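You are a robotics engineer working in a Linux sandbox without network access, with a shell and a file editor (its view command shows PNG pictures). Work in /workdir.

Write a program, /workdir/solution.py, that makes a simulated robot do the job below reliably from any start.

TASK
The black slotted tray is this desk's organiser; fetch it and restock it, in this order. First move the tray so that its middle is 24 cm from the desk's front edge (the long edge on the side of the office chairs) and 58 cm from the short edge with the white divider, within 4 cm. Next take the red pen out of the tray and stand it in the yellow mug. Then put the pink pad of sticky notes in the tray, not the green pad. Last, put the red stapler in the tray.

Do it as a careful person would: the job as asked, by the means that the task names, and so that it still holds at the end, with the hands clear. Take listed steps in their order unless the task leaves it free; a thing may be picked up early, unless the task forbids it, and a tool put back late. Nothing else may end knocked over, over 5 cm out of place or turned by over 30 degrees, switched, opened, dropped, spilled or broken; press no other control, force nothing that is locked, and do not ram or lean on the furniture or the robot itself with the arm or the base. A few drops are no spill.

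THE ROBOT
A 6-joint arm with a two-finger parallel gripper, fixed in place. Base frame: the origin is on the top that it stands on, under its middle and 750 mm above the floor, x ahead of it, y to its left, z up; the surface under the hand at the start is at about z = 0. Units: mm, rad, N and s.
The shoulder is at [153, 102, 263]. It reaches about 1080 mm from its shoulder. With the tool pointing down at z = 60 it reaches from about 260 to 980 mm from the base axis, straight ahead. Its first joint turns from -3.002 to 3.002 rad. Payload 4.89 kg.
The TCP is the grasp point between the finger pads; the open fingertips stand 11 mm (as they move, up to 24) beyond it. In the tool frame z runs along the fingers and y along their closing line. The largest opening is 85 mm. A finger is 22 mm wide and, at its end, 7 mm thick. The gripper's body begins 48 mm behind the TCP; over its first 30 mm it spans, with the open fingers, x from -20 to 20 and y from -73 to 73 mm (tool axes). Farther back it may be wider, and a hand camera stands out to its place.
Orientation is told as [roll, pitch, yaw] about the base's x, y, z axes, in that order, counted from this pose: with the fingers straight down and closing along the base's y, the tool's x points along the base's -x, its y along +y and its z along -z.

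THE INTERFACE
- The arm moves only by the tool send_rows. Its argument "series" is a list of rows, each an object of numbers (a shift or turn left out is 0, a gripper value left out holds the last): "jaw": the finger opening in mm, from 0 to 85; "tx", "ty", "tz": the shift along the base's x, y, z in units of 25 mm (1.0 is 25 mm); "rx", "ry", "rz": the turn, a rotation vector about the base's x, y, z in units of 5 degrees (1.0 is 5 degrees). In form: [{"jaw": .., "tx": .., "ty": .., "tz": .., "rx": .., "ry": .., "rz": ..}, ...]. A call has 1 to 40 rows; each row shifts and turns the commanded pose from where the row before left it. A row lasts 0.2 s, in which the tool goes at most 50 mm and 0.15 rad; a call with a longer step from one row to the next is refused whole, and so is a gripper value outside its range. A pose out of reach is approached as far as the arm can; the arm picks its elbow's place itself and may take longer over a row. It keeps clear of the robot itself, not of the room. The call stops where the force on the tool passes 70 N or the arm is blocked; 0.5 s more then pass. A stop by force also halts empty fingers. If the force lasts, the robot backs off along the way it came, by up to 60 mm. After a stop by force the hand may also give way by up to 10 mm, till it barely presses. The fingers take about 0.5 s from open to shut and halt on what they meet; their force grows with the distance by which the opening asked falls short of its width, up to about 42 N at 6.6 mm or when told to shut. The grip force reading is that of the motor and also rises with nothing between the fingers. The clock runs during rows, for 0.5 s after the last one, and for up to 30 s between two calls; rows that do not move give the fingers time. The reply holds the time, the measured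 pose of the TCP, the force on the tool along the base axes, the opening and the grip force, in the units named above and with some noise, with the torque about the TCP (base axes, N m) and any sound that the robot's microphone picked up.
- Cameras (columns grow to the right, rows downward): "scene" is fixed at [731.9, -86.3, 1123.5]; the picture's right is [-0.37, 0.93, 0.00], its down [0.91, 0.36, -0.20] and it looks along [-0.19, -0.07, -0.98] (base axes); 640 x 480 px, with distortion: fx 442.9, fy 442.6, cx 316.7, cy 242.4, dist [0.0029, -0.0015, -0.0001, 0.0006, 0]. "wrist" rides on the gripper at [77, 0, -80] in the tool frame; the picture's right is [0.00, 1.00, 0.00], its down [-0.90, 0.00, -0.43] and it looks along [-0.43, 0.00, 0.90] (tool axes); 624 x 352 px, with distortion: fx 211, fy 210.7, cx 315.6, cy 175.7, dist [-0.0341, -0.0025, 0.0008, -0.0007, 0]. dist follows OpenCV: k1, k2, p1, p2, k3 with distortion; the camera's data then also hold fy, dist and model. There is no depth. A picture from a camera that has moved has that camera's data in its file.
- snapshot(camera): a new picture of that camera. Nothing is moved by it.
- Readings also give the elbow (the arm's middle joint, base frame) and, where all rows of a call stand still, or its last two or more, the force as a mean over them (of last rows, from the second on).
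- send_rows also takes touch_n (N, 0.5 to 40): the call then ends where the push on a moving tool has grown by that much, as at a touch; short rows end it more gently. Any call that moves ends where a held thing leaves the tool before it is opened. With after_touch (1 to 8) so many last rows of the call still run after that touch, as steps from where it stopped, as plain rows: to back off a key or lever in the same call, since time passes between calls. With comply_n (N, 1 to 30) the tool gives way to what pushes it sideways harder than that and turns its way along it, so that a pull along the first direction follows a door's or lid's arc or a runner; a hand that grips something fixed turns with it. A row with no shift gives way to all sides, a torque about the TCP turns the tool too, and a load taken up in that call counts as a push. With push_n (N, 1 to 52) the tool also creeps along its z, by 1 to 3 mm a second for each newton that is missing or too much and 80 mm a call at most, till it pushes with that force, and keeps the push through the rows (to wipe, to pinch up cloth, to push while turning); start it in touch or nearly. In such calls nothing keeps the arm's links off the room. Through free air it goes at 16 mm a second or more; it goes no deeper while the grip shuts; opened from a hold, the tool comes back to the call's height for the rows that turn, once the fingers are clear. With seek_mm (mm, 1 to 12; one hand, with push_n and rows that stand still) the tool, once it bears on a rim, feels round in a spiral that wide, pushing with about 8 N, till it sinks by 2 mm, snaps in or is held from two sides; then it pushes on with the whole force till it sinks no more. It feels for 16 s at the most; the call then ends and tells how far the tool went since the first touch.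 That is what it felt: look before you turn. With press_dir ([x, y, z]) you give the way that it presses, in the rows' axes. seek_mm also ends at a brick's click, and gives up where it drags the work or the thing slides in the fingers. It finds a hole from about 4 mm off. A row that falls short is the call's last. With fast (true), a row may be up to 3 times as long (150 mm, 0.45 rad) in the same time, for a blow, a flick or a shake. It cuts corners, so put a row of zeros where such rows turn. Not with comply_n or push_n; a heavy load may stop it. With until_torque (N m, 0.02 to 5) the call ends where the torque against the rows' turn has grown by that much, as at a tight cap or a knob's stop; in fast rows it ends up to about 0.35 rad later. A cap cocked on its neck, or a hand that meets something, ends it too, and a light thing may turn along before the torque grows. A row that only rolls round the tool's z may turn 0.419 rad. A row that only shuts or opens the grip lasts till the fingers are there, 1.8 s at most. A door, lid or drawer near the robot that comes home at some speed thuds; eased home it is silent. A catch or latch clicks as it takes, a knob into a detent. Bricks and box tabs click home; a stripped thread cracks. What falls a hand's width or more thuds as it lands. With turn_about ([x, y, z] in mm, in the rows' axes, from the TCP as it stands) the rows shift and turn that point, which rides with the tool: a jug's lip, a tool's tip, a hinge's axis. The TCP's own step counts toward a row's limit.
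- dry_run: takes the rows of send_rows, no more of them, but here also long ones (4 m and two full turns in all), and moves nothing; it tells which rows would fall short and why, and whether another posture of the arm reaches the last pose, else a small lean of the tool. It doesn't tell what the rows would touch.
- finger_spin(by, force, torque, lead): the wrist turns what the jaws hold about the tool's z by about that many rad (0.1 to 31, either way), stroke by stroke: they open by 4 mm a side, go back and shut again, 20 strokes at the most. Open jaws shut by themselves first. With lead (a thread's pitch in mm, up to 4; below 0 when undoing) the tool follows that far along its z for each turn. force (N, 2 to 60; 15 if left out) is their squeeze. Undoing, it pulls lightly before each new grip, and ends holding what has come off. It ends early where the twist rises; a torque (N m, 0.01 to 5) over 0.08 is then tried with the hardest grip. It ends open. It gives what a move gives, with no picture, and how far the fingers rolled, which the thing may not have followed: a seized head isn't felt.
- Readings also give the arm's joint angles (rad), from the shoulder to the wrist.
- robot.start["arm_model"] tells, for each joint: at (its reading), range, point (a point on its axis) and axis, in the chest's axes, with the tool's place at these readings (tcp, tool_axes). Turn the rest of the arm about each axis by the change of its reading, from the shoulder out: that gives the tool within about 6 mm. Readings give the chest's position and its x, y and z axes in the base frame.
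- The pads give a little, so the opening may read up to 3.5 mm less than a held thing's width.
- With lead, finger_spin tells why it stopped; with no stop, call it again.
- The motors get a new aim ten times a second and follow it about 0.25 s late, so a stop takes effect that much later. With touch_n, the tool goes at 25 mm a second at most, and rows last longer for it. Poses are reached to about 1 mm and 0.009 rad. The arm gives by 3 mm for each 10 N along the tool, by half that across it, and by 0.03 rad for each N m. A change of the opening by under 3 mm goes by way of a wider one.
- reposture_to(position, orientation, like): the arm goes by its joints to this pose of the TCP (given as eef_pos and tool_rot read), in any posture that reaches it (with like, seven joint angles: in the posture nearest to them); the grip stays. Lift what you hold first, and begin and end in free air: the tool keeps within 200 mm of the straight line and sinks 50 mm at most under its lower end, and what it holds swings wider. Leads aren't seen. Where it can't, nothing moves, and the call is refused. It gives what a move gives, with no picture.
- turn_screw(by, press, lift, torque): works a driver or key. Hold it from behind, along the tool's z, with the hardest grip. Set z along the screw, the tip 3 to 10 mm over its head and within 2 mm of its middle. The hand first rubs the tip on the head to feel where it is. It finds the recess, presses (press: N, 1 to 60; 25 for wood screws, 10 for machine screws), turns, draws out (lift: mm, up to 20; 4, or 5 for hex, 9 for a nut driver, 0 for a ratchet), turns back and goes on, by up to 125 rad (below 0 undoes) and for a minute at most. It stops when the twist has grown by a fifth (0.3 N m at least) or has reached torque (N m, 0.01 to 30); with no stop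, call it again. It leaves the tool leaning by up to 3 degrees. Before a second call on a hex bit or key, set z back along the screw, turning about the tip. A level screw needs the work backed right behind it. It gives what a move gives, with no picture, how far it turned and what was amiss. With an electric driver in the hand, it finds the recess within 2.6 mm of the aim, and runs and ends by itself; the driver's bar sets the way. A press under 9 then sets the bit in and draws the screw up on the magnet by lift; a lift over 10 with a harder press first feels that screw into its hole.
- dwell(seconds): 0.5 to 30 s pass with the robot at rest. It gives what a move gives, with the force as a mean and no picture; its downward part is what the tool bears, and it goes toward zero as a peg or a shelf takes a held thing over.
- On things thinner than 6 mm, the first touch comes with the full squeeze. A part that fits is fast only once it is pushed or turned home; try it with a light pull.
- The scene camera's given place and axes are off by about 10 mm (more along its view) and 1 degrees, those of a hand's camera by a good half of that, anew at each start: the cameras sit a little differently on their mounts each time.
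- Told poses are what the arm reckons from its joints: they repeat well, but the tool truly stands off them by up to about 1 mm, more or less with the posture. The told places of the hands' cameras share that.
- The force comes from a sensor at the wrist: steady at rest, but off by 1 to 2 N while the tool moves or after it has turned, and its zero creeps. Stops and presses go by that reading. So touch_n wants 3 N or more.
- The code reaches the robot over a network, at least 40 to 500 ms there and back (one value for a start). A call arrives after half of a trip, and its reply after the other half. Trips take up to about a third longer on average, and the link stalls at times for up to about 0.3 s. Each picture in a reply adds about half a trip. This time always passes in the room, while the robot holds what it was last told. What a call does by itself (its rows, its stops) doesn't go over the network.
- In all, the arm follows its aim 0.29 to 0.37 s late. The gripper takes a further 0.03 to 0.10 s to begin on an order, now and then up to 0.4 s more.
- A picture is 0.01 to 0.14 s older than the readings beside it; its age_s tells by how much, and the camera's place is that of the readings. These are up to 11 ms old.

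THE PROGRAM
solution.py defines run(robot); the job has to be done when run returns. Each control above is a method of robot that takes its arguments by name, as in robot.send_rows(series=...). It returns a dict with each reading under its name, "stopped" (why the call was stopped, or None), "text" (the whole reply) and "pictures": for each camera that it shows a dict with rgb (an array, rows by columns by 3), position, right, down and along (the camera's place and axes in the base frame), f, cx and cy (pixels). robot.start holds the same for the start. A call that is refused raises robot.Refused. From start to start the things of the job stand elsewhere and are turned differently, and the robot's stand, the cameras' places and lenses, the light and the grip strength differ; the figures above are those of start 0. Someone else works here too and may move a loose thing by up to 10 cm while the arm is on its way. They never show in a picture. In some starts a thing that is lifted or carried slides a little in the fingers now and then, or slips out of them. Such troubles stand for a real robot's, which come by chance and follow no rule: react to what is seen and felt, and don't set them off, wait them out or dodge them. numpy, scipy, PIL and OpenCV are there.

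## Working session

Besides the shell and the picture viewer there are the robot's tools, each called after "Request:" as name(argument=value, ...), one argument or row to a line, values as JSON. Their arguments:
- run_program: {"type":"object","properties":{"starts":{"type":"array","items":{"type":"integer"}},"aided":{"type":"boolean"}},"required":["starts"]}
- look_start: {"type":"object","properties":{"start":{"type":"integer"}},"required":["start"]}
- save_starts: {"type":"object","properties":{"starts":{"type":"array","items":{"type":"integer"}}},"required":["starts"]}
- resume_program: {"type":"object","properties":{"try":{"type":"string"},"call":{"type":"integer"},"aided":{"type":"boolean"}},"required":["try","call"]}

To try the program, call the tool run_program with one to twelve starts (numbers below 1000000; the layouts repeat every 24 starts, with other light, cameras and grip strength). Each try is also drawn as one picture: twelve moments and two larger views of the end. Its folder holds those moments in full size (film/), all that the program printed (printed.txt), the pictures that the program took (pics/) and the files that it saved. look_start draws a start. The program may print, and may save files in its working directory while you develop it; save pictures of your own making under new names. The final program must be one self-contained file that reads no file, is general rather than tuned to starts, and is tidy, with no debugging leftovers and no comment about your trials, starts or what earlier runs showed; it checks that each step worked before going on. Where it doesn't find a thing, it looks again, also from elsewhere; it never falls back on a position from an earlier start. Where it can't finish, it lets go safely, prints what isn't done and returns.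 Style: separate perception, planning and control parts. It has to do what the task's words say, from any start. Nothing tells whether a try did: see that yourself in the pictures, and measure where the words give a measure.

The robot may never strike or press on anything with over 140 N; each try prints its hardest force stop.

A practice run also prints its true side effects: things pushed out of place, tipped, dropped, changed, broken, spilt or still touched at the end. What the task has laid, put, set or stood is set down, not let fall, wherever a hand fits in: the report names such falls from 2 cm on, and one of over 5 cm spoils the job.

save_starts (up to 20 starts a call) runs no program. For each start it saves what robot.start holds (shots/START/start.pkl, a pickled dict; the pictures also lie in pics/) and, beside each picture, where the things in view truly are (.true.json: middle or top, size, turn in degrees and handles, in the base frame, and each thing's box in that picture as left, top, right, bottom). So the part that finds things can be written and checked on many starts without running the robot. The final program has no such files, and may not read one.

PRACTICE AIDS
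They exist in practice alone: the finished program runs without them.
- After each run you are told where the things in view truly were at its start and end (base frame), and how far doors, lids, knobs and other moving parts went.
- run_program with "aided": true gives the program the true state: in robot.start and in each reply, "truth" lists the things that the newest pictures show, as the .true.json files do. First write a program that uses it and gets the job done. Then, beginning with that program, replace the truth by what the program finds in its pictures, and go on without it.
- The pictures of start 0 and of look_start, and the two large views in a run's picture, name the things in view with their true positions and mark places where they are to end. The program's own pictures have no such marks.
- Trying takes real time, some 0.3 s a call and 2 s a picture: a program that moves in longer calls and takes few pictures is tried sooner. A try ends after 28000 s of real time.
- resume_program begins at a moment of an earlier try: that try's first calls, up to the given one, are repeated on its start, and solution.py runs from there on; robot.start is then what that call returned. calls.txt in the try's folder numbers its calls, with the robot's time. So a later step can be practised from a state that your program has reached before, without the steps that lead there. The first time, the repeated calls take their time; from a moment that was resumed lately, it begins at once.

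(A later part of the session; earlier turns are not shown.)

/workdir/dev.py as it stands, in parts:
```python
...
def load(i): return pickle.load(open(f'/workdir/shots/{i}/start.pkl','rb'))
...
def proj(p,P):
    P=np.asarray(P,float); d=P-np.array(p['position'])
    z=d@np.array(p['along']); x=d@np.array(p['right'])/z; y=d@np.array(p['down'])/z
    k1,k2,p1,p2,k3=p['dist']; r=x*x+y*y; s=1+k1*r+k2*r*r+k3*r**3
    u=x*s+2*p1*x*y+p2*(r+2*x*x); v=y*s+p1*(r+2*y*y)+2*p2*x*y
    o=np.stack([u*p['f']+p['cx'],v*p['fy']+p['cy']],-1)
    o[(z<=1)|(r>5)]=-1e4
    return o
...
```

```bash
cd /workdir; mkdir -p src; cat > src/a_head.py <<'E'
"""Fetch the desk's black tray and restock it.

The tray is carried to its measured place, the red pen goes from it into the yellow
mug, then the pink pad and the red stapler are set into it.

Parts: geometry, things, perception, planning, control, job.
Lengths are in mm and angles in degrees; a pose is a 4 x 4 matrix in the base frame.
"""
import itertools
from collections import namedtuple
from functools import lru_cache

import cv2
import numpy as np
from scipy import ndimage
from scipy.optimize import least_squares
from scipy.spatial.transform import Rotation

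FROM_FRONT_EDGE = 240.0
FROM_DIVIDER_EDGE = 580.0
PLACE_TOLERANCE = 40.0


# ======================================================================================
# Geometry
# ======================================================================================

UP = np.array([0.0, 0.0, 1.0])
TOOL_DOWN = np.diag([-1.0, 1.0, -1.0, 1.0])


def pose(x=0.0, y=0.0, z=0.0, yaw=0.0, pitch=0.0, roll=0.0):
    frame = np.eye(4)
    frame[:3, :3] = Rotation.from_euler("xyz", [roll, pitch, yaw], degrees=True).as_matrix()
    frame[:3, 3] = x, y, z
    return frame


def tool_pose(place, yaw=0.0, pitch=0.0, roll=0.0, point=(0.0, 0.0, 0.0)):
    """The pose of a tool, turned from straight down, that has its `point` at `place`."""
    return pose(*place, yaw, pitch, roll) @ TOOL_DOWN @ pose(*-np.asarray(point, float))


def shifted(frame, by):
    moved = frame.copy()
    moved[:3, 3] += by
    return moved


def to_world(frame, points):
    return np.asarray(points, float) @ frame[:3, :3].T + frame[:3, 3]


def to_local(frame, points):
    return (np.asarray(points, float) - frame[:3, 3]) @ frame[:3, :3]


def yaw_of(frame):
    return np.degrees(np.arctan2(frame[1, 0], frame[0, 0]))


def wrapped(angle):
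    return (angle + 180.0) % 360.0 - 180.0


def apart(first, second):
    """The level distance between two poses."""
    return float(np.linalg.norm(first[:2, 3] - second[:2, 3]))


def corners(box):
    """The corners of a box, which is given as its x, y and z ranges."""
    return np.array(list(itertools.product(*box)), float)


def surface_points(boxes, spacing):
    clouds = []
    for box in boxes:
        ticks = [np.linspace(a, b, int(np.ceil(abs(b - a) / spacing)) + 1) for a, b in box]
        grid = np.stack(np.meshgrid(*ticks, indexing="ij"), -1)
        shell = np.ones(grid.shape[:3], bool)
        shell[1:-1, 1:-1, 1:-1] = False
        clouds.append(grid[shell])
    return np.concatenate(clouds)


# ======================================================================================
# Things: the shapes of the hand and of what is on the desk
# ======================================================================================

# A thing's frame has its origin under its middle and x along its length. `outline` holds
# the convex parts that show in `colour`; `boxes` enclose all of it.
Shape = namedtuple("Shape", "colour outline boxes")

TRAY_HALF_LENGTH, TRAY_HALF_WIDTH, TRAY_HEIGHT, TRAY_FLOOR = 172.5, 127.5, 65.0, 4.0
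TRAY_WALL, TRAY_DRAFT = 3.0, 3.0
PAD_SIDE, PAD_HEIGHT = 76.0, 10.0
PEN_LENGTH, PEN_RADIUS = 142.0, 5.0
PEN_BARREL = (-61.0, 24.0)
PEN_RING = -5.0
MUG_RADIUS, MUG_HEIGHT, MUG_FLOOR = 39.0, 95.0, 5.0
STAPLER_WIDTH = 38.0
CAMERA_IN_TOOL = (77.0, 0.0, -80.0)
CAMERA_TILT = 25.5


def tray_shape():
    """x points to the open end."""
    a, b, h = TRAY_HALF_LENGTH, TRAY_HALF_WIDTH, TRAY_HEIGHT
    foot = np.array([1 - 3.5 / a, 1 - 3.5 / b, 0.0])
    rim = np.array([(a, b - 26, h), (a, b, h), (-a, b, h), (-a, -b, h), (a, -b, h), (a, 26 - b, h)])
    walls = [np.array([p, q, p * foot, q * foot]) for p, q in zip(rim, rim[1:])]
    floor = corners([(3.5 - a, a - 3.5), (3.5 - b, b - 3.5), (0, 8)])
    boxes = [[(-a, 6 - a), (-b, b), (0, h)], [(a - 8, a), (-b, b), (0, 12)]]
    for side in (-1, 1):
        boxes.append([(-a, a), sorted((side * b, side * (b - 6))), (0, h)])
        boxes.append([(a - 7, a), sorted((side * b, side * (b - 30))), (0, h)])
    return Shape("black", walls + [floor], boxes)


def pad_shape(colour):
    box = [(-PAD_SIDE / 2, PAD_SIDE / 2)] * 2 + [(0, PAD_HEIGHT)]
    return Shape(colour, [corners(box)], [box])


def pen_shape():
    """x points to the tip; only the barrel is red."""
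    turn = np.linspace(0, 2 * np.pi, 12, endpoint=False)
    barrel = [(x, PEN_RADIUS * np.cos(t), PEN_RADIUS * (1 + np.sin(t)))
              for x in PEN_BARREL for t in turn]
    box = [(-PEN_LENGTH / 2, PEN_LENGTH / 2), (-PEN_RADIUS, PEN_RADIUS), (0, 2 * PEN_RADIUS)]
    return Shape("red", [np.array(barrel)], [box])


def mug_shape():
    """The origin is under the cup's axis, and x points to the handle."""
    turn = np.linspace(0, 2 * np.pi, 28, endpoint=False)
    cup = [(radius * np.cos(t), radius * np.sin(t), z)
           for radius, z in ((MUG_RADIUS - 2, 2.0), (MUG_RADIUS, MUG_HEIGHT)) for t in turn]
    boxes = [[(-a, a), (-b, b), (0, MUG_HEIGHT)] for a, b in ((39, 18), (31, 31), (18, 39))]
    return Shape("yellow", [np.array(cup)], boxes + [[(39, 77), (-8, 8), (15, 86)]])


def stapler_shape():
    """x points from the hinge to the mouth; only the cap is red."""
    sections = [(-72, 12, 22, 34), (-60, 17, 20, 41), (-25, 18, 27, 50), (20, 18, 35, 58),
                (55, 18, 41, 61), (68, 14, 44, 57)]
    cap = [(x, side * width, z) for x, half, low, high in sections for side in (-1, 1)
           for width, z in ((half, low), (half, high - 7), (half - 7, high))]
    steps = [(-75, -50, 45), (-50, -25, 50), (-25, 0, 55), (0, 25, 59), (25, 75, 62)]
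    half = STAPLER_WIDTH / 2
    return Shape("red", [np.array(cap)], [[(a, b), (-half, half), (0, h)] for a, b, h in steps])


SHAPES = {"tray": tray_shape(), "pink pad": pad_shape("pink"), "green pad": pad_shape("green"),
          "pen": pen_shape(), "mug": mug_shape(), "stapler": stapler_shape()}


def fingertip(gap):
    """How far the fingertips stand beyond the TCP at this opening."""
    return float(np.interp(gap, [10, 25, 40, 60, 76, 85], [24.4, 24.1, 22.7, 19.2, 14.7, 11.1]))


def finger_boxes(gap):
    """The two fingers with their links, in the tool frame."""
    tip, half = fingertip(gap), gap / 2
    knee = min(half + 31, 73)
    one = [[(-11, 11), (half, half + 7), (tip - 7, tip)],
           [(-11, 11), (half, half + 13), (tip - 38, tip - 7)],
           [(-14, 14), (half, half + 22), (tip - 46, tip - 38)],
           [(-19, 19), (half * 0.6, knee), (tip - 58, tip - 46)],
           [(-20, 20), (half * 0.3, (knee + 73) / 2), (-60, tip - 58)]]
    return one + [[x, (-y[1], -y[0]), z] for x, y, z in one]


HAND_BODY = [[(-20, 20), (-42, 42), (-60, -48)],
             [(-20, 20), (-73, 73), (-100, -60)],
             [(-38, 38), (-38, 38), (-210, -100)],
             [(-57, -30), (-18, 18), (-124, -79)],
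             [(38, 100), (-18, 18), (-124, -79)]]
E
cat > src/b_perception.py <<'E'


# ======================================================================================
# Perception
# ======================================================================================

Sighting = namedtuple("Sighting", "pose match visible")
Edges = namedtuple("Edges", "view points normals pixels")

# Origin at the corner of the front edge and the divider's edge; x runs along the front
# edge and y towards the back.
Desk = namedtuple("Desk", "frame depth")


class View:
    """A picture freed of lens distortion, with its camera and its colour maps.

    Colours are taken relative to `white`, the colour of the desk top in this camera.
    """

    def __init__(self, picture, white=None, tool=None, gap=85.0, mount=np.eye(4)):
        rgb = np.asarray(picture["rgb"], np.float32)
        height, width = rgb.shape[:2]
        lens = np.array([[picture["f"], 0, picture["cx"]],
                         [0, picture.get("fy", picture["f"]), picture["cy"]], [0, 0, 1.0]])
        border = np.array([0, 0] if tool is None else [40, 12])
        self.lens = lens.copy()
        self.lens[:2, 2] += border
        size = tuple(int(n) for n in (width, height) + 2 * border)
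        u, v = cv2.initUndistortRectifyMap(lens, np.array(picture.get("dist", np.zeros(5)), float),
                                           None, self.lens, size, cv2.CV_32FC1)
        self.framed = (u > 1) & (u < width - 2) & (v > 1) & (v < height - 2)
        self.told = np.eye(4)
        self.told[:3] = np.array([picture[k] for k in ("right", "down", "along", "position")]).T
        self.tool, self.gap = tool, gap
        self.remount(mount)
        rgb = cv2.GaussianBlur(cv2.remap(rgb, u, v, cv2.INTER_LINEAR), (0, 0), 0.6)
        self.white = desk_colour(rgb[self.valid]) if white is None else white
        self.rgb = rgb / self.white.astype(np.float32)
        r, g, b = cv2.split(self.rgb)
        self.light = (r + g + b) / 3
        self.redness = (r - g) / (r + g + 0.1)
        self.yellowness = (g - b) / (g + b + 0.1)

    def remount(self, mount):
        """Corrects the camera's told pose, and marks what the fingers hide."""
        self.camera = self.told @ mount
        self.valid = self.framed
        if self.tool is not None:
            boxes = finger_boxes(self.gap) + [HAND_BODY[0], [(-20, 20), (-73, 73), (-75, -58)]]
            hidden = self.draw([corners(box) for box in boxes], self.tool)
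            self.valid = self.framed & ~grown(hidden, 4)

    def project(self, points, camera=None):
        local = to_local(self.camera if camera is None else camera, points)
        flat = local[..., :2] / np.maximum(local[..., 2:], 5.0)
        return flat * np.diag(self.lens)[:2] + self.lens[:2, 2]

    def rays(self, pixels):
        flat = (np.asarray(pixels, float) - self.lens[:2, 2]) / np.diag(self.lens)[:2]
        return flat @ self.camera[:3, :2].T + self.camera[:3, 2]

    def on_level(self, pixels, z):
        """Where the rays of these pixels cross the height z."""
        rays, eye = self.rays(pixels), self.camera[:3, 3]
        return eye + rays * (z - eye[2]) / np.minimum(rays[..., 2:], -1e-3)

    def draw(self, parts, frame):
        """The silhouette of convex parts at a pose."""
        canvas = np.zeros(self.framed.shape, np.uint8)
        for part in parts:
            points = to_world(frame, part)
            if to_local(self.camera, points)[:, 2].max() > 5:
                hull = cv2.convexHull(np.round(self.project(points) * 8).astype(np.int32))
                cv2.fillConvexPoly(canvas, hull, 1, shift=3)
        return canvas > 0

    def strength(self, colour):
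        """A map that is about 1 on this colour and about 0 on the desk."""
        if colour == "black":
            return np.clip(1.5 - 1.6 * self.light, 0, 1)
        source, full = {"pink": (self.redness - self.yellowness, 0.24),
                        "green": (self.yellowness - self.redness, 0.24),
                        "red": (self.redness, 0.36),
                        "yellow": (self.yellowness, 0.3)}[colour]
        return np.clip(source / full, -0.2, 1.2)

    def mask(self, colour):
        light, red, yellow = self.light, self.redness, self.yellowness
        if colour == "black":
            found = light < 0.5
        elif colour == "pink":
            found = (red > 0.07) & (red < 0.27) & (yellow < -0.045) & (light > 0.4)
        elif colour == "green":
            found = (red < -0.06) & (yellow > 0.04) & (light > 0.35)
        elif colour == "red":
            found = (red > 0.16) & (red + 1.3 * np.minimum(yellow, 0) > 0.12) & (yellow < 0.25)
        else:
            found = (yellow > 0.1) & (red > -0.02) & (red < 0.22) & (light > 0.25)
        return found & self.valid


def desk_colour(pixels):
    """The commonest colour among the bright, greyish pixels."""
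    pixels = pixels[::5]
    total = pixels.sum(1)
    bright = pixels[(total > 0.65 * np.percentile(total, 95)) & (pixels.min(1) > 0.22 * total)]
    tint = np.log(bright[:, [0, 2]] / bright[:, [1]])
    votes, reds, blues = np.histogram2d(*tint.T, bins=60, range=[(-0.6, 0.6)] * 2)
    i, j = np.unravel_index(ndimage.gaussian_filter(votes, 1).argmax(), votes.shape)
    near = np.linalg.norm(tint - (reds[i] + 0.01, blues[j] + 0.01), axis=1) < 0.06
    return np.median(bright[near], axis=0)


def grown(mask, pixels):
    return cv2.dilate(mask.astype(np.uint8), np.ones((2 * pixels + 1,) * 2, np.uint8)) > 0


def sample(image, pixels):
    """Values of a map at a two-dimensional array of pixel places; 0 outside it."""
    pixels = np.clip(pixels, -1e4, 1e4).astype(np.float32)
    return cv2.remap(image.astype(np.float32), pixels[..., 0], pixels[..., 1], cv2.INTER_LINEAR)


def level_grid(frame, xs, ys, z=0.0):
    x, y = np.meshgrid(xs, ys)
    return to_world(frame, np.stack([x, y, np.full(x.shape, z)], -1))


def blobs(mask, least):
    """The pixel places of each patch of a mask, the largest first; small gaps are bridged."""
    labels = cv2.connectedComponents(grown(mask, 2).astype(np.uint8))[1] * mask
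    sizes = np.bincount(labels.ravel())[1:]
    return [np.argwhere(labels == k + 1)[:, ::-1]
            for k in np.argsort(-sizes)[:12] if sizes[k] >= least]


def enclosing_rectangle(points):
    """Pose, length and width of the smallest level rectangle round some points."""
    centre, (a, b), angle = cv2.minAreaRect(points[:, :2].astype(np.float32))
    return pose(*centre, yaw=angle if a >= b else angle + 90), max(a, b), min(a, b)


def on_desk(desk, points, inset=0.0):
    """Which points lie over the desk top, off the robot's stand and near enough to matter."""
    local = to_local(desk.frame, points)
    flat = np.asarray(points)[..., :2]
    return ((local[..., 0] > inset) & (local[..., 1] > inset) & (local[..., 1] < desk.depth - inset)
            & (np.abs(flat).max(-1) > 185) & (np.linalg.norm(flat, axis=-1) < 1250))


# ---- Fitting outlines -----------------------------------------------------------------

def find_edges(view, shape, frame, reach):
    """Pairs points of the shape's outline with the colour edges within `reach` pixels."""
    points, normals = [], []
    for part in shape.outline:
        flat = view.project(to_world(frame, part))
        hull = cv2.convexHull(flat.astype(np.float32), returnPoints=False).ravel()
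        for i, j in zip(hull, np.roll(hull, -1)):
            side = flat[j] - flat[i]
            length = np.linalg.norm(side)
            if length > 0.5:
                count = int(np.clip(length / 3, 1, 40))
                share = (np.arange(count)[:, None] + 0.5) / count
                normal = np.array([side[1], -side[0]]) / length
                normal *= np.copysign(1, normal @ (flat[i] - flat.mean(0)))
                points.append(part[i] + share * (part[j] - part[i]))
                normals.append(np.tile(normal, (count, 1)))
    points, normals = np.concatenate(points), np.concatenate(normals)
    start = view.project(to_world(frame, points))
    steps = np.arange(-reach - 2, reach + 2.1, 0.5)
    lines = start[:, None] + steps[:, None] * normals[:, None]
    fall = -2 * ndimage.gaussian_filter1d(sample(view.strength(shape.colour), lines), 1.6, order=1)
    fall *= ndimage.minimum_filter1d(sample(view.valid, lines), 9) > 0.99
    best = (fall * (1 - 0.4 * np.abs(steps) / reach))[:, 4:-4].argmax(1) + 4
    before, peak, after = (fall[np.arange(len(best)), best + k] for k in (-1, 0, 1))
    finer = np.clip(0.5 * (after - before) / np.maximum(2 * peak - before - after, 1e-6), -1, 1)
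    outer = sample(view.draw(shape.outline, frame), (start + 2.5 * normals)[None])[0] < 0.5
    keep = outer & (np.minimum(before, after) > 0.05)
    pixels = start + (steps[best] + 0.5 * finer)[:, None] * normals
    return Edges(view, points[keep], normals[keep], pixels[keep])


def edge_errors(edges, frame, camera=None):
    seen = edges.view.project(to_world(frame, edges.points), camera)
    return ((edges.pixels - seen) * edges.normals).sum(1)


def slid(frame, change):
    """A pose shifted along the level and turned about the upright through its origin."""
    moved = pose(yaw=change[2]) @ frame
    moved[:3, 3] = frame[:3, 3] + (change[0], change[1], 0.0)
    return moved


def fit(view, shape, frame, reaches=(10, 5, 3)):
    """Slides a shape on its level until its outline lies on the picture's edges."""
    for reach in reaches:
        edges = find_edges(view, shape, frame, reach)
        if len(edges.points) < 8:
            break

        def errors(change):
            return np.r_[edge_errors(edges, slid(frame, change)) - change[3],
                         change * (0.05, 0.05, 0.05, 4.0)]

        frame = slid(frame, least_squares(errors, np.zeros(4), loss="cauchy", f_scale=reach / 4,
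                                          max_nfev=15).x)
    return frame


def judge(view, shape, frame):
    """How well a shape at this pose agrees with the picture, and how much of it shows."""
    drawn = view.draw(shape.outline, frame)
    shown = drawn & view.valid
    probes = view.project(to_world(frame, np.concatenate(shape.outline)))
    framed = sample(view.framed, probes[None]).mean()
    found = view.mask(shape.colour) & grown(drawn, 3 + int(0.12 * np.sqrt(drawn.sum())))
    if shape.colour == "yellow" and found.any():
        hull = cv2.convexHull(np.argwhere(found & grown(drawn, 2))[:, ::-1].astype(np.int32))
        if hull is not None:
            found = (cv2.fillConvexPoly(found.astype(np.uint8), hull, 1) > 0) & view.valid
    match = (shown & found).sum() / max((shown | found).sum(), 1)
    return Sighting(frame, match, framed * shown.sum() / max(drawn.sum(), 1))


def calibrate(sightings):
    """The error of the hand camera's mount, from pads that were seen from several sides.

    `sightings` maps a pad's name to its (view, pose) pairs. Gives the correction and the
    error that is left, in pixels.
    """
    frames = {name: seen[-1][1] for name, seen in sightings.items()}
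    spread = np.array([6, 6, 6, 0.7, 0.7, 0.7, 0.5])

    def frame_of(name, values):
        k = 7 + 3 * list(frames).index(name)
        return slid(frames[name], values[k:k + 3])

    def errors(values):
        mount = pose(*values[:6])
        return np.concatenate([edge_errors(edges, frame_of(name, values), edges.view.told @ mount)
                               - values[6] for name, edges in pairs] + [values[:7] / spread])

    def squared_up(frame, like):
        return frame @ pose(yaw=90 * round(wrapped(yaw_of(like) - yaw_of(frame)) / 90))

    values = np.zeros(7 + 3 * len(frames))
    pairs = [(name, find_edges(view, SHAPES[name], squared_up(frame, frames[name]), 4))
             for name, seen in sightings.items() for view, frame in seen]
    values = least_squares(errors, values, loss="soft_l1").x
    values = least_squares(errors, values, loss="cauchy", f_scale=0.7).x
    return pose(*values[:6]), float(np.percentile(np.abs(errors(values)), 85))


# ---- Finding things -------------------------------------------------------------------

def blob_guesses(view, desk, colour, z, lengths, widths):
    """Poses of the patches of a colour that have about the right size."""
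    for pixels in blobs(view.mask(colour), 14):
        frame, length, width = enclosing_rectangle(view.on_level(pixels, z))
        if (lengths[0] < length < lengths[1] and widths[0] < width < widths[1]
                and on_desk(desk, frame[:3, 3], -40)):
            yield frame


def pad_guesses(view, desk, shape):
    return list(blob_guesses(view, desk, shape.colour, PAD_HEIGHT, (50, 125), (35, 105)))


def stapler_guesses(view, desk, shape):
    return [frame @ pose(yaw=turn) for turn in (0, 180)
            for frame in blob_guesses(view, desk, shape.colour, 42, (80, 210), (22, 90))]


def pen_guesses(view, desk, shape):
    return [frame @ pose(x=-np.mean(PEN_BARREL))
            for frame in blob_guesses(view, desk, shape.colour, 8, (45, 115), (2, 22))]


def mug_guesses(view, desk, shape):
    """Where a yellow ring of the mug's size shows at the height of its rim."""
    grid = level_grid(desk.frame, np.arange(0, 1400, 3.0), np.arange(0, desk.depth, 3.0), MUG_HEIGHT)
    yellow = sample(view.mask(shape.colour), view.project(grid))
    radius = 3.0 * np.hypot(*np.mgrid[-18:19, -18:19])
    bands = [((MUG_RADIUS - 5, MUG_RADIUS), 1.0), ((0, MUG_RADIUS - 10), -1.0),
             ((MUG_RADIUS + 5, MUG_RADIUS + 14), -0.4)]
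    kernel = sum(weight * band / band.sum() for (a, b), weight in bands
                 for band in [(radius >= a) & (radius <= b)])
    score = cv2.filter2D(yellow, -1, kernel.astype(np.float32)) * on_desk(desk, grid, 40)
    best = np.unravel_index(score.argmax(), score.shape)
    return [pose(*grid[best][:2])] if score[best] > 0.25 else []


def tray_guesses(view, desk, shape):
    """Where a dark rectangle of the tray's size shows with bright desk round it."""
    grid = level_grid(desk.frame, np.arange(0, 1400, 6.0), np.arange(0, desk.depth, 6.0), 35.0)
    pixels = view.project(grid)
    dark = sample(np.where(view.light < 0.6, 1.0, -1.0) * view.valid, pixels) * on_desk(desk, grid)
    y, x = 6.0 * np.mgrid[-45:46, -45:46]
    best = (0.3, None)
    for yaw in range(0, 180, 6):
        c, s = np.cos(np.radians(yaw)), np.sin(np.radians(yaw))
        beyond = np.maximum(np.abs(x * c + y * s) - TRAY_HALF_LENGTH,
                            np.abs(y * c - x * s) - TRAY_HALF_WIDTH)
        inner, rim, outer = beyond < 0, (beyond < 5) & (beyond > -25), (beyond > 15) & (beyond < 45)
        kernel = (inner / inner.sum() + rim / rim.sum() - outer / outer.sum()) / 3
        score = cv2.filter2D(dark, -1, kernel.astype(np.float32), borderType=cv2.BORDER_CONSTANT)
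        at = np.unravel_index(score.argmax(), score.shape)
        if score[at] > best[0]:
            best = (score[at], pose(*grid[at][:2], yaw=yaw_of(desk.frame) + yaw))
    return [] if best[1] is None else [best[1], best[1] @ pose(yaw=180)]


GUESSES = {"tray": tray_guesses, "pink pad": pad_guesses, "green pad": pad_guesses,
           "pen": pen_guesses, "mug": mug_guesses, "stapler": stapler_guesses}


def turned_to_handle(view, mug):
    """The mug's pose, turned so that x points to its handle."""
    yellow = view.mask("yellow")
    evidence = np.where(yellow, 1.0, -0.6) * (view.valid & ~grown(view.draw(SHAPES["mug"].outline, mug), 1))
    arc = np.radians(np.linspace(-80, 80, 17))
    handle = np.array([(40 + 32 * np.cos(t), y, 53 + 28 * np.sin(t)) for t in arc for y in (-4, 0, 4)])
    turns = [mug @ pose(yaw=yaw) for yaw in range(0, 360, 4)]
    score = sample(evidence, np.array([view.project(to_world(t, handle)) for t in turns])).sum(1)
    return turns[int(ndimage.gaussian_filter1d(score, 1.5, mode="wrap").argmax())]


def turned_to_tip(view, pen):
    """The pen's pose, turned end for end if its grip and tip show at the other end."""
    def evidence(frame):
        along = np.arange(PEN_BARREL[1] + 14, PEN_LENGTH / 2 - 2, 1.0)
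        strip = level_grid(frame, along, np.arange(-9, 9.1, 1.5), PEN_RADIUS)
        light = np.log(sample(view.light, view.project(strip)) + 0.05)
        seen = sample(view.valid, view.project(strip)).min(0) > 0.99
        ridge = np.abs(light[3:-3] - (light[0] + light[-1]) / 2).mean(0)
        ridge -= np.abs(light[0] - light[-1]) / 2
        return ridge[seen].mean() if seen.sum() > 8 else 0.06

    other = pen @ pose(x=sum(PEN_BARREL), yaw=180)
    return max((pen, other), key=evidence)


def in_tray(tray, place, inset=0.0):
    x, y, _ = np.moveaxis(to_local(tray, place), -1, 0)
    return (np.abs(x) < TRAY_HALF_LENGTH - inset) & (np.abs(y) < TRAY_HALF_WIDTH - inset)


def find(view, desk, name, tray=None):
    """The best sighting of a thing that rests on the desk or in the tray, or None."""
    shape, sightings = SHAPES[name], []
    for guess in GUESSES[name](view, desk, shape):
        if tray is not None and name != "tray" and in_tray(tray, guess[:3, 3]):
            guess = shifted(guess, TRAY_FLOOR * UP)
        sightings.append(judge(view, shape, fit(view, shape, guess)))
    least = 0.45 if name == "pen" else 0.65
    best = max((s for s in sightings if s.match > least and s.visible > 0.5),
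               key=lambda s: s.match, default=None)
    if best and name == "mug":
        best = best._replace(pose=turned_to_handle(view, best.pose))
    if best and name == "pen":
        best = best._replace(pose=turned_to_tip(view, best.pose))
    return best


# ---- Measuring the desk ---------------------------------------------------------------

def floor_edge_points(view):
    """Level points where the bright top ends above the dark floor, with inward normals."""
    ticks = np.arange(-1300, 1300, 4.0)
    grid = level_grid(np.eye(4), ticks, ticks)
    pixels = view.project(grid)
    light, valid = sample(view.light, pixels), sample(view.valid, pixels) > 0.99
    valid &= np.linalg.norm(grid - view.camera[:3, 3], axis=-1) < 4.2 * view.lens[0, 0]
    smooth = cv2.GaussianBlur(light, (0, 0), 1.5)
    edge = cv2.Canny(np.clip(smooth * 200, 0, 255).astype(np.uint8), 40, 80, L2gradient=True)
    at = np.argwhere((edge > 0) & ~grown(~valid, 4))
    if len(at) == 0:
        return np.zeros((0, 2)), np.zeros((0, 2))
    slope = np.stack([cv2.Sobel(smooth, -1, 1 - k, k)[tuple(at.T)] for k in (0, 1)], -1)
    normals = slope / np.linalg.norm(slope, axis=1, keepdims=True)
    across = at[:, None, ::-1] + np.array([5, -5, -15, -25])[:, None] * normals[:, None]
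    values = sample(np.where(valid, light, 0.0), across)
    keep = (values[:, 0] > 0.5) & (values[:, 1:].max(1) < 0.48 * values[:, 0])
    return grid[tuple(at[keep].T)][:, :2], normals[keep]


def find_front_edge(views):
    """A frame on the desk's front edge, abreast of the robot's base, or None.

    The front edge is the longest straight drop to the floor that passes by the robot.
    """
    points, normals = (np.concatenate(x) for x in zip(*map(floor_edge_points, views)))
    best = np.zeros(len(points), bool)
    for angle in np.radians(np.arange(0, 360, 1.0)):
        inward = np.array([np.cos(angle), np.sin(angle)])
        offsets = points @ inward
        facing = (normals @ inward > 0.97) & (offsets < 100) & (offsets > -450)
        if facing.sum() > best.sum():
            votes, bins = np.histogram(offsets[facing], np.arange(-460, 110, 4.0))
            middle = bins[ndimage.uniform_filter1d(votes * 4, 4).argmax()]
            best = max(best, facing & (np.abs(offsets - middle) < 10), key=np.sum)
    if best.sum() < 70:
        return None
    dx, dy, x, y = cv2.fitLine(points[best].astype(np.float32), cv2.DIST_HUBER, 0, 0.01, 0.001).ravel()
    inward = np.array([-dy, dx], float)
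    inward *= np.sign(inward @ normals[best].mean(0))
    return pose(*inward * (inward @ (x, y)), yaw=np.degrees(np.arctan2(inward[1], inward[0])) - 90)


def step_profile(view, grid):
    """For each column of a level grid, how sharply the brightness steps there."""
    pixels = view.project(grid)
    blue = np.log(sample(view.rgb[..., 2] + view.light, pixels) + 0.1)
    valid = ndimage.minimum_filter1d(sample(view.valid, pixels), 25, axis=1) > 0.99
    fine, broad = (ndimage.gaussian_filter1d(blue, width, axis=1, order=1) for width in (2, 8))
    steps = np.ma.median(np.ma.array(fine - broad, mask=~valid), axis=0).filled(0.0)
    return np.abs(steps) * (valid.mean(0) > 0.3)


def find_step(views, frame, xs, ys):
    """The x of the sharpest straight step along y on which the views agree, or None."""
    profiles = np.array([step_profile(view, level_grid(frame, xs, ys)) for view in views])
    agreed = np.sort(ndimage.maximum_filter1d(profiles, 11, axis=1), axis=0)[-2]
    total = profiles.sum(0) * agreed
    best = int(total.argmax())
    return xs[best] if agreed[best] > 0.003 else None


def measure_desk(views):
    """The desk's frame and depth from views that show its edges, or None."""
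    front = find_front_edge(views)
    if front is None:
        return None
    side = find_step(views, front, np.arange(-450, 0, 1.0), np.arange(380, 800, 6.0))
    depth = find_step(views, front @ pose(yaw=90), np.arange(600, 1200, 1.0), np.arange(-1000, 100, 8.0))
    if side is None:
        return None
    return Desk(front @ pose(x=side), depth)
E
cat > ptest.py <<'E'
import glob,pickle,sys,time
exec(open('src/a_head.py').read()+open('src/b_perception.py').read())
np.set_printoptions(precision=1,suppress=True,linewidth=200)
def views(run):
    out={}; w={}
    for f in sorted(glob.glob(run+'/snap*.pkl')):
        d=pickle.load(open(f,'rb')); c=list(d['pictures'])[0]; l=d['last']
        tool=tool_pose(l['eef_pos'],*np.degrees(l['tool_rot'])[::-1]) if c=='wrist' else None
        v=View(d['pictures'][c],w.get(c),tool,l['finger_gap']); w[c]=v.white
        T=d['truth']; v.truth=T['things'] if isinstance(T,dict) else T
        out[f.split('_')[-1][:-4]]=v
    return out
def tr(V):
    o={}
    for v in V.values():
        for t in v.truth:
            n=t['name']
            if n=='spare desk': o['desk']=pose(*t['top'],yaw=t['yaw'])
            if 'centre' not in t or 'yaw' not in t: continue
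            P=pose(*t['centre'][:2],t['foot_top_z'][0],yaw=t['yaw'])
            if n=='sticky notes': n='green pad' if t['yaw']==-45 else 'pink pad'
            if n=='letter tray': n='tray'; P=P@pose(yaw=-90)
            if n=='pen' and t['yaw']==-10: continue
            if n=='mug': P=P@pose(x=-19)
            o[n]=P
    return o
def prep(run,verbose=True):
    V=views(run); T=tr(V)
    fr=find_front_edge([V['scene']]); desk=Desk(fr@pose(x=-200),850)
    S={}
    for k in ['s2','c1','c2','c3']:
        for n in ['pink pad','green pad']:
            s=find(V[k],desk,n)
            if s and s.visible>.95: S.setdefault(n,[]).append((V[k],s.pose))
    M,e=calibrate(S)
    for k,v in V.items():
        if v.tool is not None: v.remount(M)
    if verbose: print(run,'mount',M[:3,3],Rotation.from_matrix(M[:3,:3]).as_rotvec(degrees=True),'err %.2f'%e,{k:len(x) for k,x in S.items()})
    return V,T,desk
if __name__=='__main__':
  for run in sorted(glob.glob('runs/007_*')):
    t=time.time(); V,T,desk=prep(run)
    d=measure_desk([V[k] for k in ['s1','s2','c1','c2','tray']])
    if d: D=np.linalg.inv(T['desk'])@d.frame; print('  desk',D[:2,3],'%.2f'%yaw_of(D),d.depth)
    for n,ks in [('tray',['s2','tray','scene']),('pen',['s2','tray','scene']),('mug',['s1','tray','mug','scene']),('pink pad',['s2','pad']),('stapler',['c1','st','scene'])]:
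        o=''
        for k in ks:
            s=find(V[k],desk,n,T['tray'])
            if s is None: o+=f' {k}: - |'; continue
            D=np.linalg.inv(T[n])@s.pose; y=yaw_of(D)
            if 'pad' in n: y=(y+45)%90-45
            o+=f' {k} {D[0,3]:.1f} {D[1,3]:.1f} {y:.0f}° m{s.match:.2f}|'
        print('  ',n,o)
    print('   t %.1f'%(time.time()-t))
E
python3 ptest.py
```

```text
runs/007_start11 mount [-0.3  1.2  4.5] [-0.4  0.2  0.1] err 0.58 {'pink pad': 3, 'green pad': 4}
   tray  s2 4.1 20.0 0° m0.82| tray 1.5 2.7 -0° m0.80| scene: - |
   pen  s2 -0.3 4.9 -1° m0.85| tray -3.0 3.0 -1° m0.83| scene -1.1 -8.0 -0° m0.73|
   mug  s1: - | tray 4.1 1.8 2° m0.67| mug: - | scene: - |
   pink pad  s2 2.9 0.6 -0° m0.98| pad 1.1 0.5 0° m0.97|
   stapler  c1 3.0 8.3 -177° m0.84| st 2.8 0.8 180° m0.93| scene 5.9 -8.8 -179° m0.90|
   t 3.3
runs/007_start13 mount [-0.1 -4.3 -2.6] [-0.7  0.   0.6] err 0.40 {'pink pad': 1, 'green pad': 4}
   tray  s2 6.3 13.0 -0° m0.72| tray 0.7 1.5 -1° m0.76| scene -6.1 22.8 0° m0.75|
   pen  s2 4.6 1.9 -1° m0.85| tray -3.6 2.5 -2° m0.87| scene -8.7 26.1 0° m0.84|
   mug  s1 8.4 -3.3 -3° m0.67| tray 7.7 -0.7 -0° m0.78| mug: - | scene: - |
   pink pad  s2 -3.5 -0.3 -1° m0.96| pad 0.9 0.7 -1° m0.98|
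   stapler  c1: - | st -1.0 0.3 179° m0.93| scene 14.5 -22.2 -180° m0.93|
   t 2.6
runs/007_start14 mount [-4.  -0.3 -7.8] [0.  0.4 0.2] err 0.72 {'pink pad': 4, 'green pad': 2}
   tray  s2 1.6 1.3 0° m0.84| tray 1.4 1.4 0° m0.85| scene 4.2 19.0 -0° m0.95|
   pen  s2 -4.4 3.1 -0° m0.88| tray -4.0 2.3 -1° m0.80| scene 1.6 22.8 -1° m0.74|
   mug  s1 1.9 -4.5 2° m0.73| tray: - | mug: - | scene: - |
   pink pad  s2 1.7 0.6 -0° m0.98| pad 0.7 0.7 -0° m0.99|
   stapler  c1 11.6 5.7 179° m0.89| st 1.8 0.1 -180° m0.94| scene -0.1 17.0 1° m0.95|
   t 3.0
runs/007_start18 mount [ 6.2  5.8 -6.9] [-0.4 -0.2 -0.5] err 0.47 {'pink pad': 4, 'green pad': 1}
   tray  s2: - | tray 1.5 0.5 1° m0.90| scene -2.5 5.5 1° m0.73|
   pen  s2 -3.8 1.8 0° m0.74| tray -3.7 1.3 0° m0.80| scene -2.9 8.0 -1° m0.69|
   mug  s1: - | tray 3.7 -4.8 -0° m0.82| mug: - | scene: - |
   pink pad  s2 0.7 -1.0 0° m0.99| pad 0.5 -0.4 0° m0.98|
   stapler  c1 -5.0 -3.9 -179° m0.93| st -3.3 -1.3 -180° m0.98| scene 3.8 -8.6 -179° m0.94|
   t 2.6
runs/007_start21 mount [-2.4 -5.7  5.9] [-1.   0.2  0.8] err 0.54 {'green pad': 4}
   tray  s2 6.6 2.1 0° m0.86| tray 2.3 2.6 -1° m0.73| scene: - |
   pen  s2 2.4 0.5 -1° m0.81| tray -3.6 2.3 -0° m0.86| scene -16.5 3.9 1° m0.75|
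   mug  s1: - | tray: - | mug: - | scene: - |
   pink pad  s2 4.3 -2.6 -1° m0.97| pad -0.1 -0.9 -0° m0.96|
   stapler  c1 4.0 -2.7 179° m0.93| st 2.0 -1.1 179° m0.93| scene -3.6 5.1 -179° m0.98|
   t 2.7
runs/007_start22 mount [ 2.7  2.7 -3.1] [-1.   0.1  0.7] err 0.57 {'pink pad': 3, 'green pad': 4}
   tray  s2 5.5 4.0 0° m0.73| tray 0.9 2.7 -0° m0.71| scene -23.1 21.3 -0° m0.68|
   pen  s2 3.1 2.6 -1° m0.83| tray -4.1 3.4 -1° m0.85| scene -25.0 23.8 -0° m0.77|
   mug  s1: - | tray: - | mug: - | scene: - |
   pink pad  s2 0.3 0.6 -1° m0.98| pad 0.5 -1.5 -1° m0.98|
   stapler  c1 1.5 4.1 -177° m0.85| st 3.4 -0.6 -180° m0.94| scene 3.4 -33.0 -179° m0.91|
   t 2.3
runs/007_start3 mount [ 2.7 -1.4 -2.8] [-0.1 -0.3 -0. ] err 0.77 {'pink pad': 2, 'green pad': 3}
   tray  s2 -0.8 -0.2 0° m0.85| tray 1.9 -1.6 1° m0.88| scene 2.7 -10.2 0° m0.84|
   pen  s2 -2.4 1.7 0° m0.82| tray -2.3 -0.3 -0° m0.88| scene 0.7 -7.9 -1° m0.71|
   mug  s1: - | tray 5.7 2.4 -0° m0.70| mug 2.5 0.7 -0° m0.89| scene: - |
   pink pad  s2 -0.3 2.0 0° m0.94| pad -0.4 1.9 1° m0.97|
   stapler  c1 2.1 -0.8 -180° m0.94| st 1.1 0.8 -179° m0.96| scene -12.4 2.5 -180° m0.97|
   t 3.3
runs/007_start6 mount [-4.4 -5.   8.4] [-0.2 -0.3 -0.2] err 0.54 {'pink pad': 3, 'green pad': 4}
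   tray  s2 0.0 -2.9 0° m0.79| tray 4.0 -0.3 0° m0.85| scene -32.3 4.7 0° m0.70|
   pen  s2 -7.0 -0.3 -0° m0.87| tray -1.6 0.8 -1° m0.88| scene -34.2 5.4 1° m0.81|
   mug  s1: - | tray 9.7 -3.3 169° m0.74| mug: - | scene: - |
   pink pad  s2 0.6 -0.1 1° m0.93| pad -0.1 -0.1 1° m0.96|
   stapler  c1: - | st 2.9 0.5 -179° m0.92| scene 2.4 29.5 -179° m0.93|
   t 3.2
```

```bash
cd /workdir; cat > viz.py <<'E'
def crop(v,name,frame,size=330,edges=True,show=None,extra=None):
    sh=SHAPES[name]; q=v.project(to_world(frame,np.concatenate([corners(b) for b in sh.boxes])))
    c=(q.max(0)+q.min(0))/2; r=(q.max(0)-q.min(0)).max()*.56; s=size/(2*r)
    M=np.array([[s,0,size/2-s*c[0]],[0,s,size/2-s*c[1]]])
    src=np.clip(v.rgb[...,::-1]*.65,0,1)**.8 if show is None else np.clip(np.dstack([show]*3),0,1)
    im=cv2.warpAffine((src*255).astype(np.uint8),M,(size,size),flags=cv2.INTER_CUBIC)
    f=lambda p:((p*s+M[:,2])*8).astype(np.int32)
    for part in sh.outline: cv2.polylines(im,[cv2.convexHull(f(v.project(to_world(frame,part))))],True,(255,255,0),1,cv2.LINE_AA,3)
    if edges:
        for p in f(find_edges(v,sh,frame,3).pixels): cv2.circle(im,tuple(map(int,p)),8,(255,0,255),-1,8,3)
    if extra is not None:
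        for p in f(v.project(to_world(frame,extra))): cv2.circle(im,tuple(map(int,p)),8,(0,255,0),-1,8,3)
    return im
def sheet(ims,cols,out='tmp/a.png'):
    while len(ims)%cols: ims.append(ims[0]*0)
    cv2.imwrite(out,np.vstack([np.hstack(ims[i:i+cols]) for i in range(0,len(ims),cols)]))
E
cat > o.py <<'E'
from ptest import *
exec(open('viz.py').read())
ims=[]
for i in [22,3]:
    V,T,desk=prep(f'runs/007_start{i}')
    ims.append(crop(V['tray'],'tray',T['tray']))
    ims.append(crop(V['tray'],'pen',T['pen'],edges=False,extra=[(x,12,5) for x in range(-70,71,10)]))
    ims.append(crop(V['mug'],'mug',T['mug'],show=V['mug'].yellowness*3+.3,edges=False))
    ims.append(crop(V['s1'],'mug',T['mug'],show=V['s1'].yellowness*3+.3,edges=False))
    ims.append(crop(V['c2'],'green pad',find(V['c2'],desk,'green pad').pose))
    vs=[V[k] for k in ['s1','s2','c1','c2','tray']]; fr=find_front_edge(vs); D=np.linalg.inv(T['desk'])@fr; print(D[:2,3],yaw_of(D))
    for k in ['s1','scene']:
        p=step_profile(V[k],level_grid(fr,np.arange(-450,0,1.),np.arange(380,800,6.))); print(k,p.argmax()-450+D[0,3],p.max(),np.sort(p)[-25])
sheet(ims,5)
E
python3 o.py
```

```text
runs/007_start22 mount [ 2.7  2.7 -3.1] [-1.   0.1  0.7] err 0.57 {'pink pad': 3, 'green pad': 4}
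[-572.  -324.4] -0.6909521975236028
s1 -742.9647697796826 0.01757335 0.0035982626
scene -1018.9647697796826 0.027040184 0.004277211
runs/007_start3 mount [ 2.7 -1.4 -2.8] [-0.1 -0.3 -0. ] err 0.77 {'pink pad': 2, 'green pad': 3}
[-568.9 -335.5] 0.26686213657061925
s1 -734.8527936517152 0.023630697 0.004994996
scene -915.8527936517152 0.03337343 0.00920795
```

View /workdir/tmp/a.png

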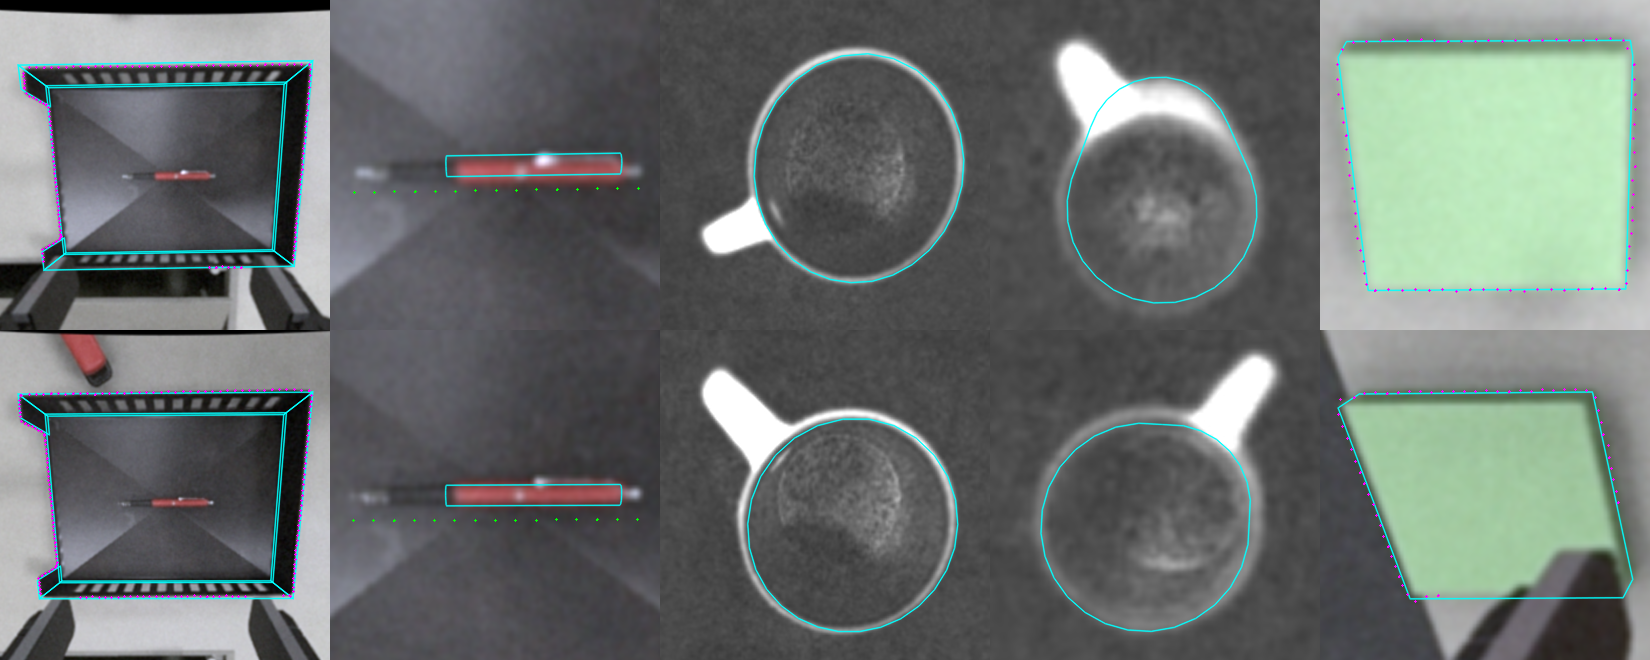

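```bash
cd /workdir; cat > o.py <<'E'
from ptest import *
ims=[]
for i in [6,11,3]:
    V,T,desk=prep(f'runs/007_start{i}')
    for k,z in [('s1',0),('scene',0)]:
        v=V[k]; g=level_grid(np.eye(4),np.arange(-100,300,1.),np.arange(250,-280,-1.),z)
        im=(np.clip(sample(v.rgb,v.project(g))[...,::-1]*.8,0,1)**.55*255).astype(np.uint8).copy()
        for x in range(-100,300,50):
            for y in range(-250,251,50): cv2.circle(im,(x+100,250-y),1,(0,0,255) if x==0 or y==0 else (0,255,0),-1)
        G=T['desk']@pose(-154,-90); c=to_world(G,[(-172,-127,0),(172,-127,0),(172,127,0),(-172,127,0)])
        cv2.polylines(im,[np.c_[c[:,0]+100,250-c[:,1]].astype(np.int32)],True,(255,255,0)); ims.append(im); print(v.camera[:3,3])
cv2.imwrite('tmp/a.png',np.hstack(ims[:4]))
E
python3 o.py
```

```text
runs/007_start6 mount [-4.4 -5.   8.4] [-0.2 -0.3 -0.2] err 0.54 {'pink pad': 3, 'green pad': 4}
[382.8 111.7 471.9]
[ 298.8 -510.6 1503.9]
runs/007_start11 mount [-0.3  1.2  4.5] [-0.4  0.2  0.1] err 0.58 {'pink pad': 3, 'green pad': 4}
[422.4 152.4 475.9]
[ 476.3   74.  1508.8]
runs/007_start3 mount [ 2.7 -1.4 -2.8] [-0.1 -0.3 -0. ] err 0.77 {'pink pad': 2, 'green pad': 3}
[381.7  46.6 482.9]
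[ 620.6 -265.5 1483.1]
```

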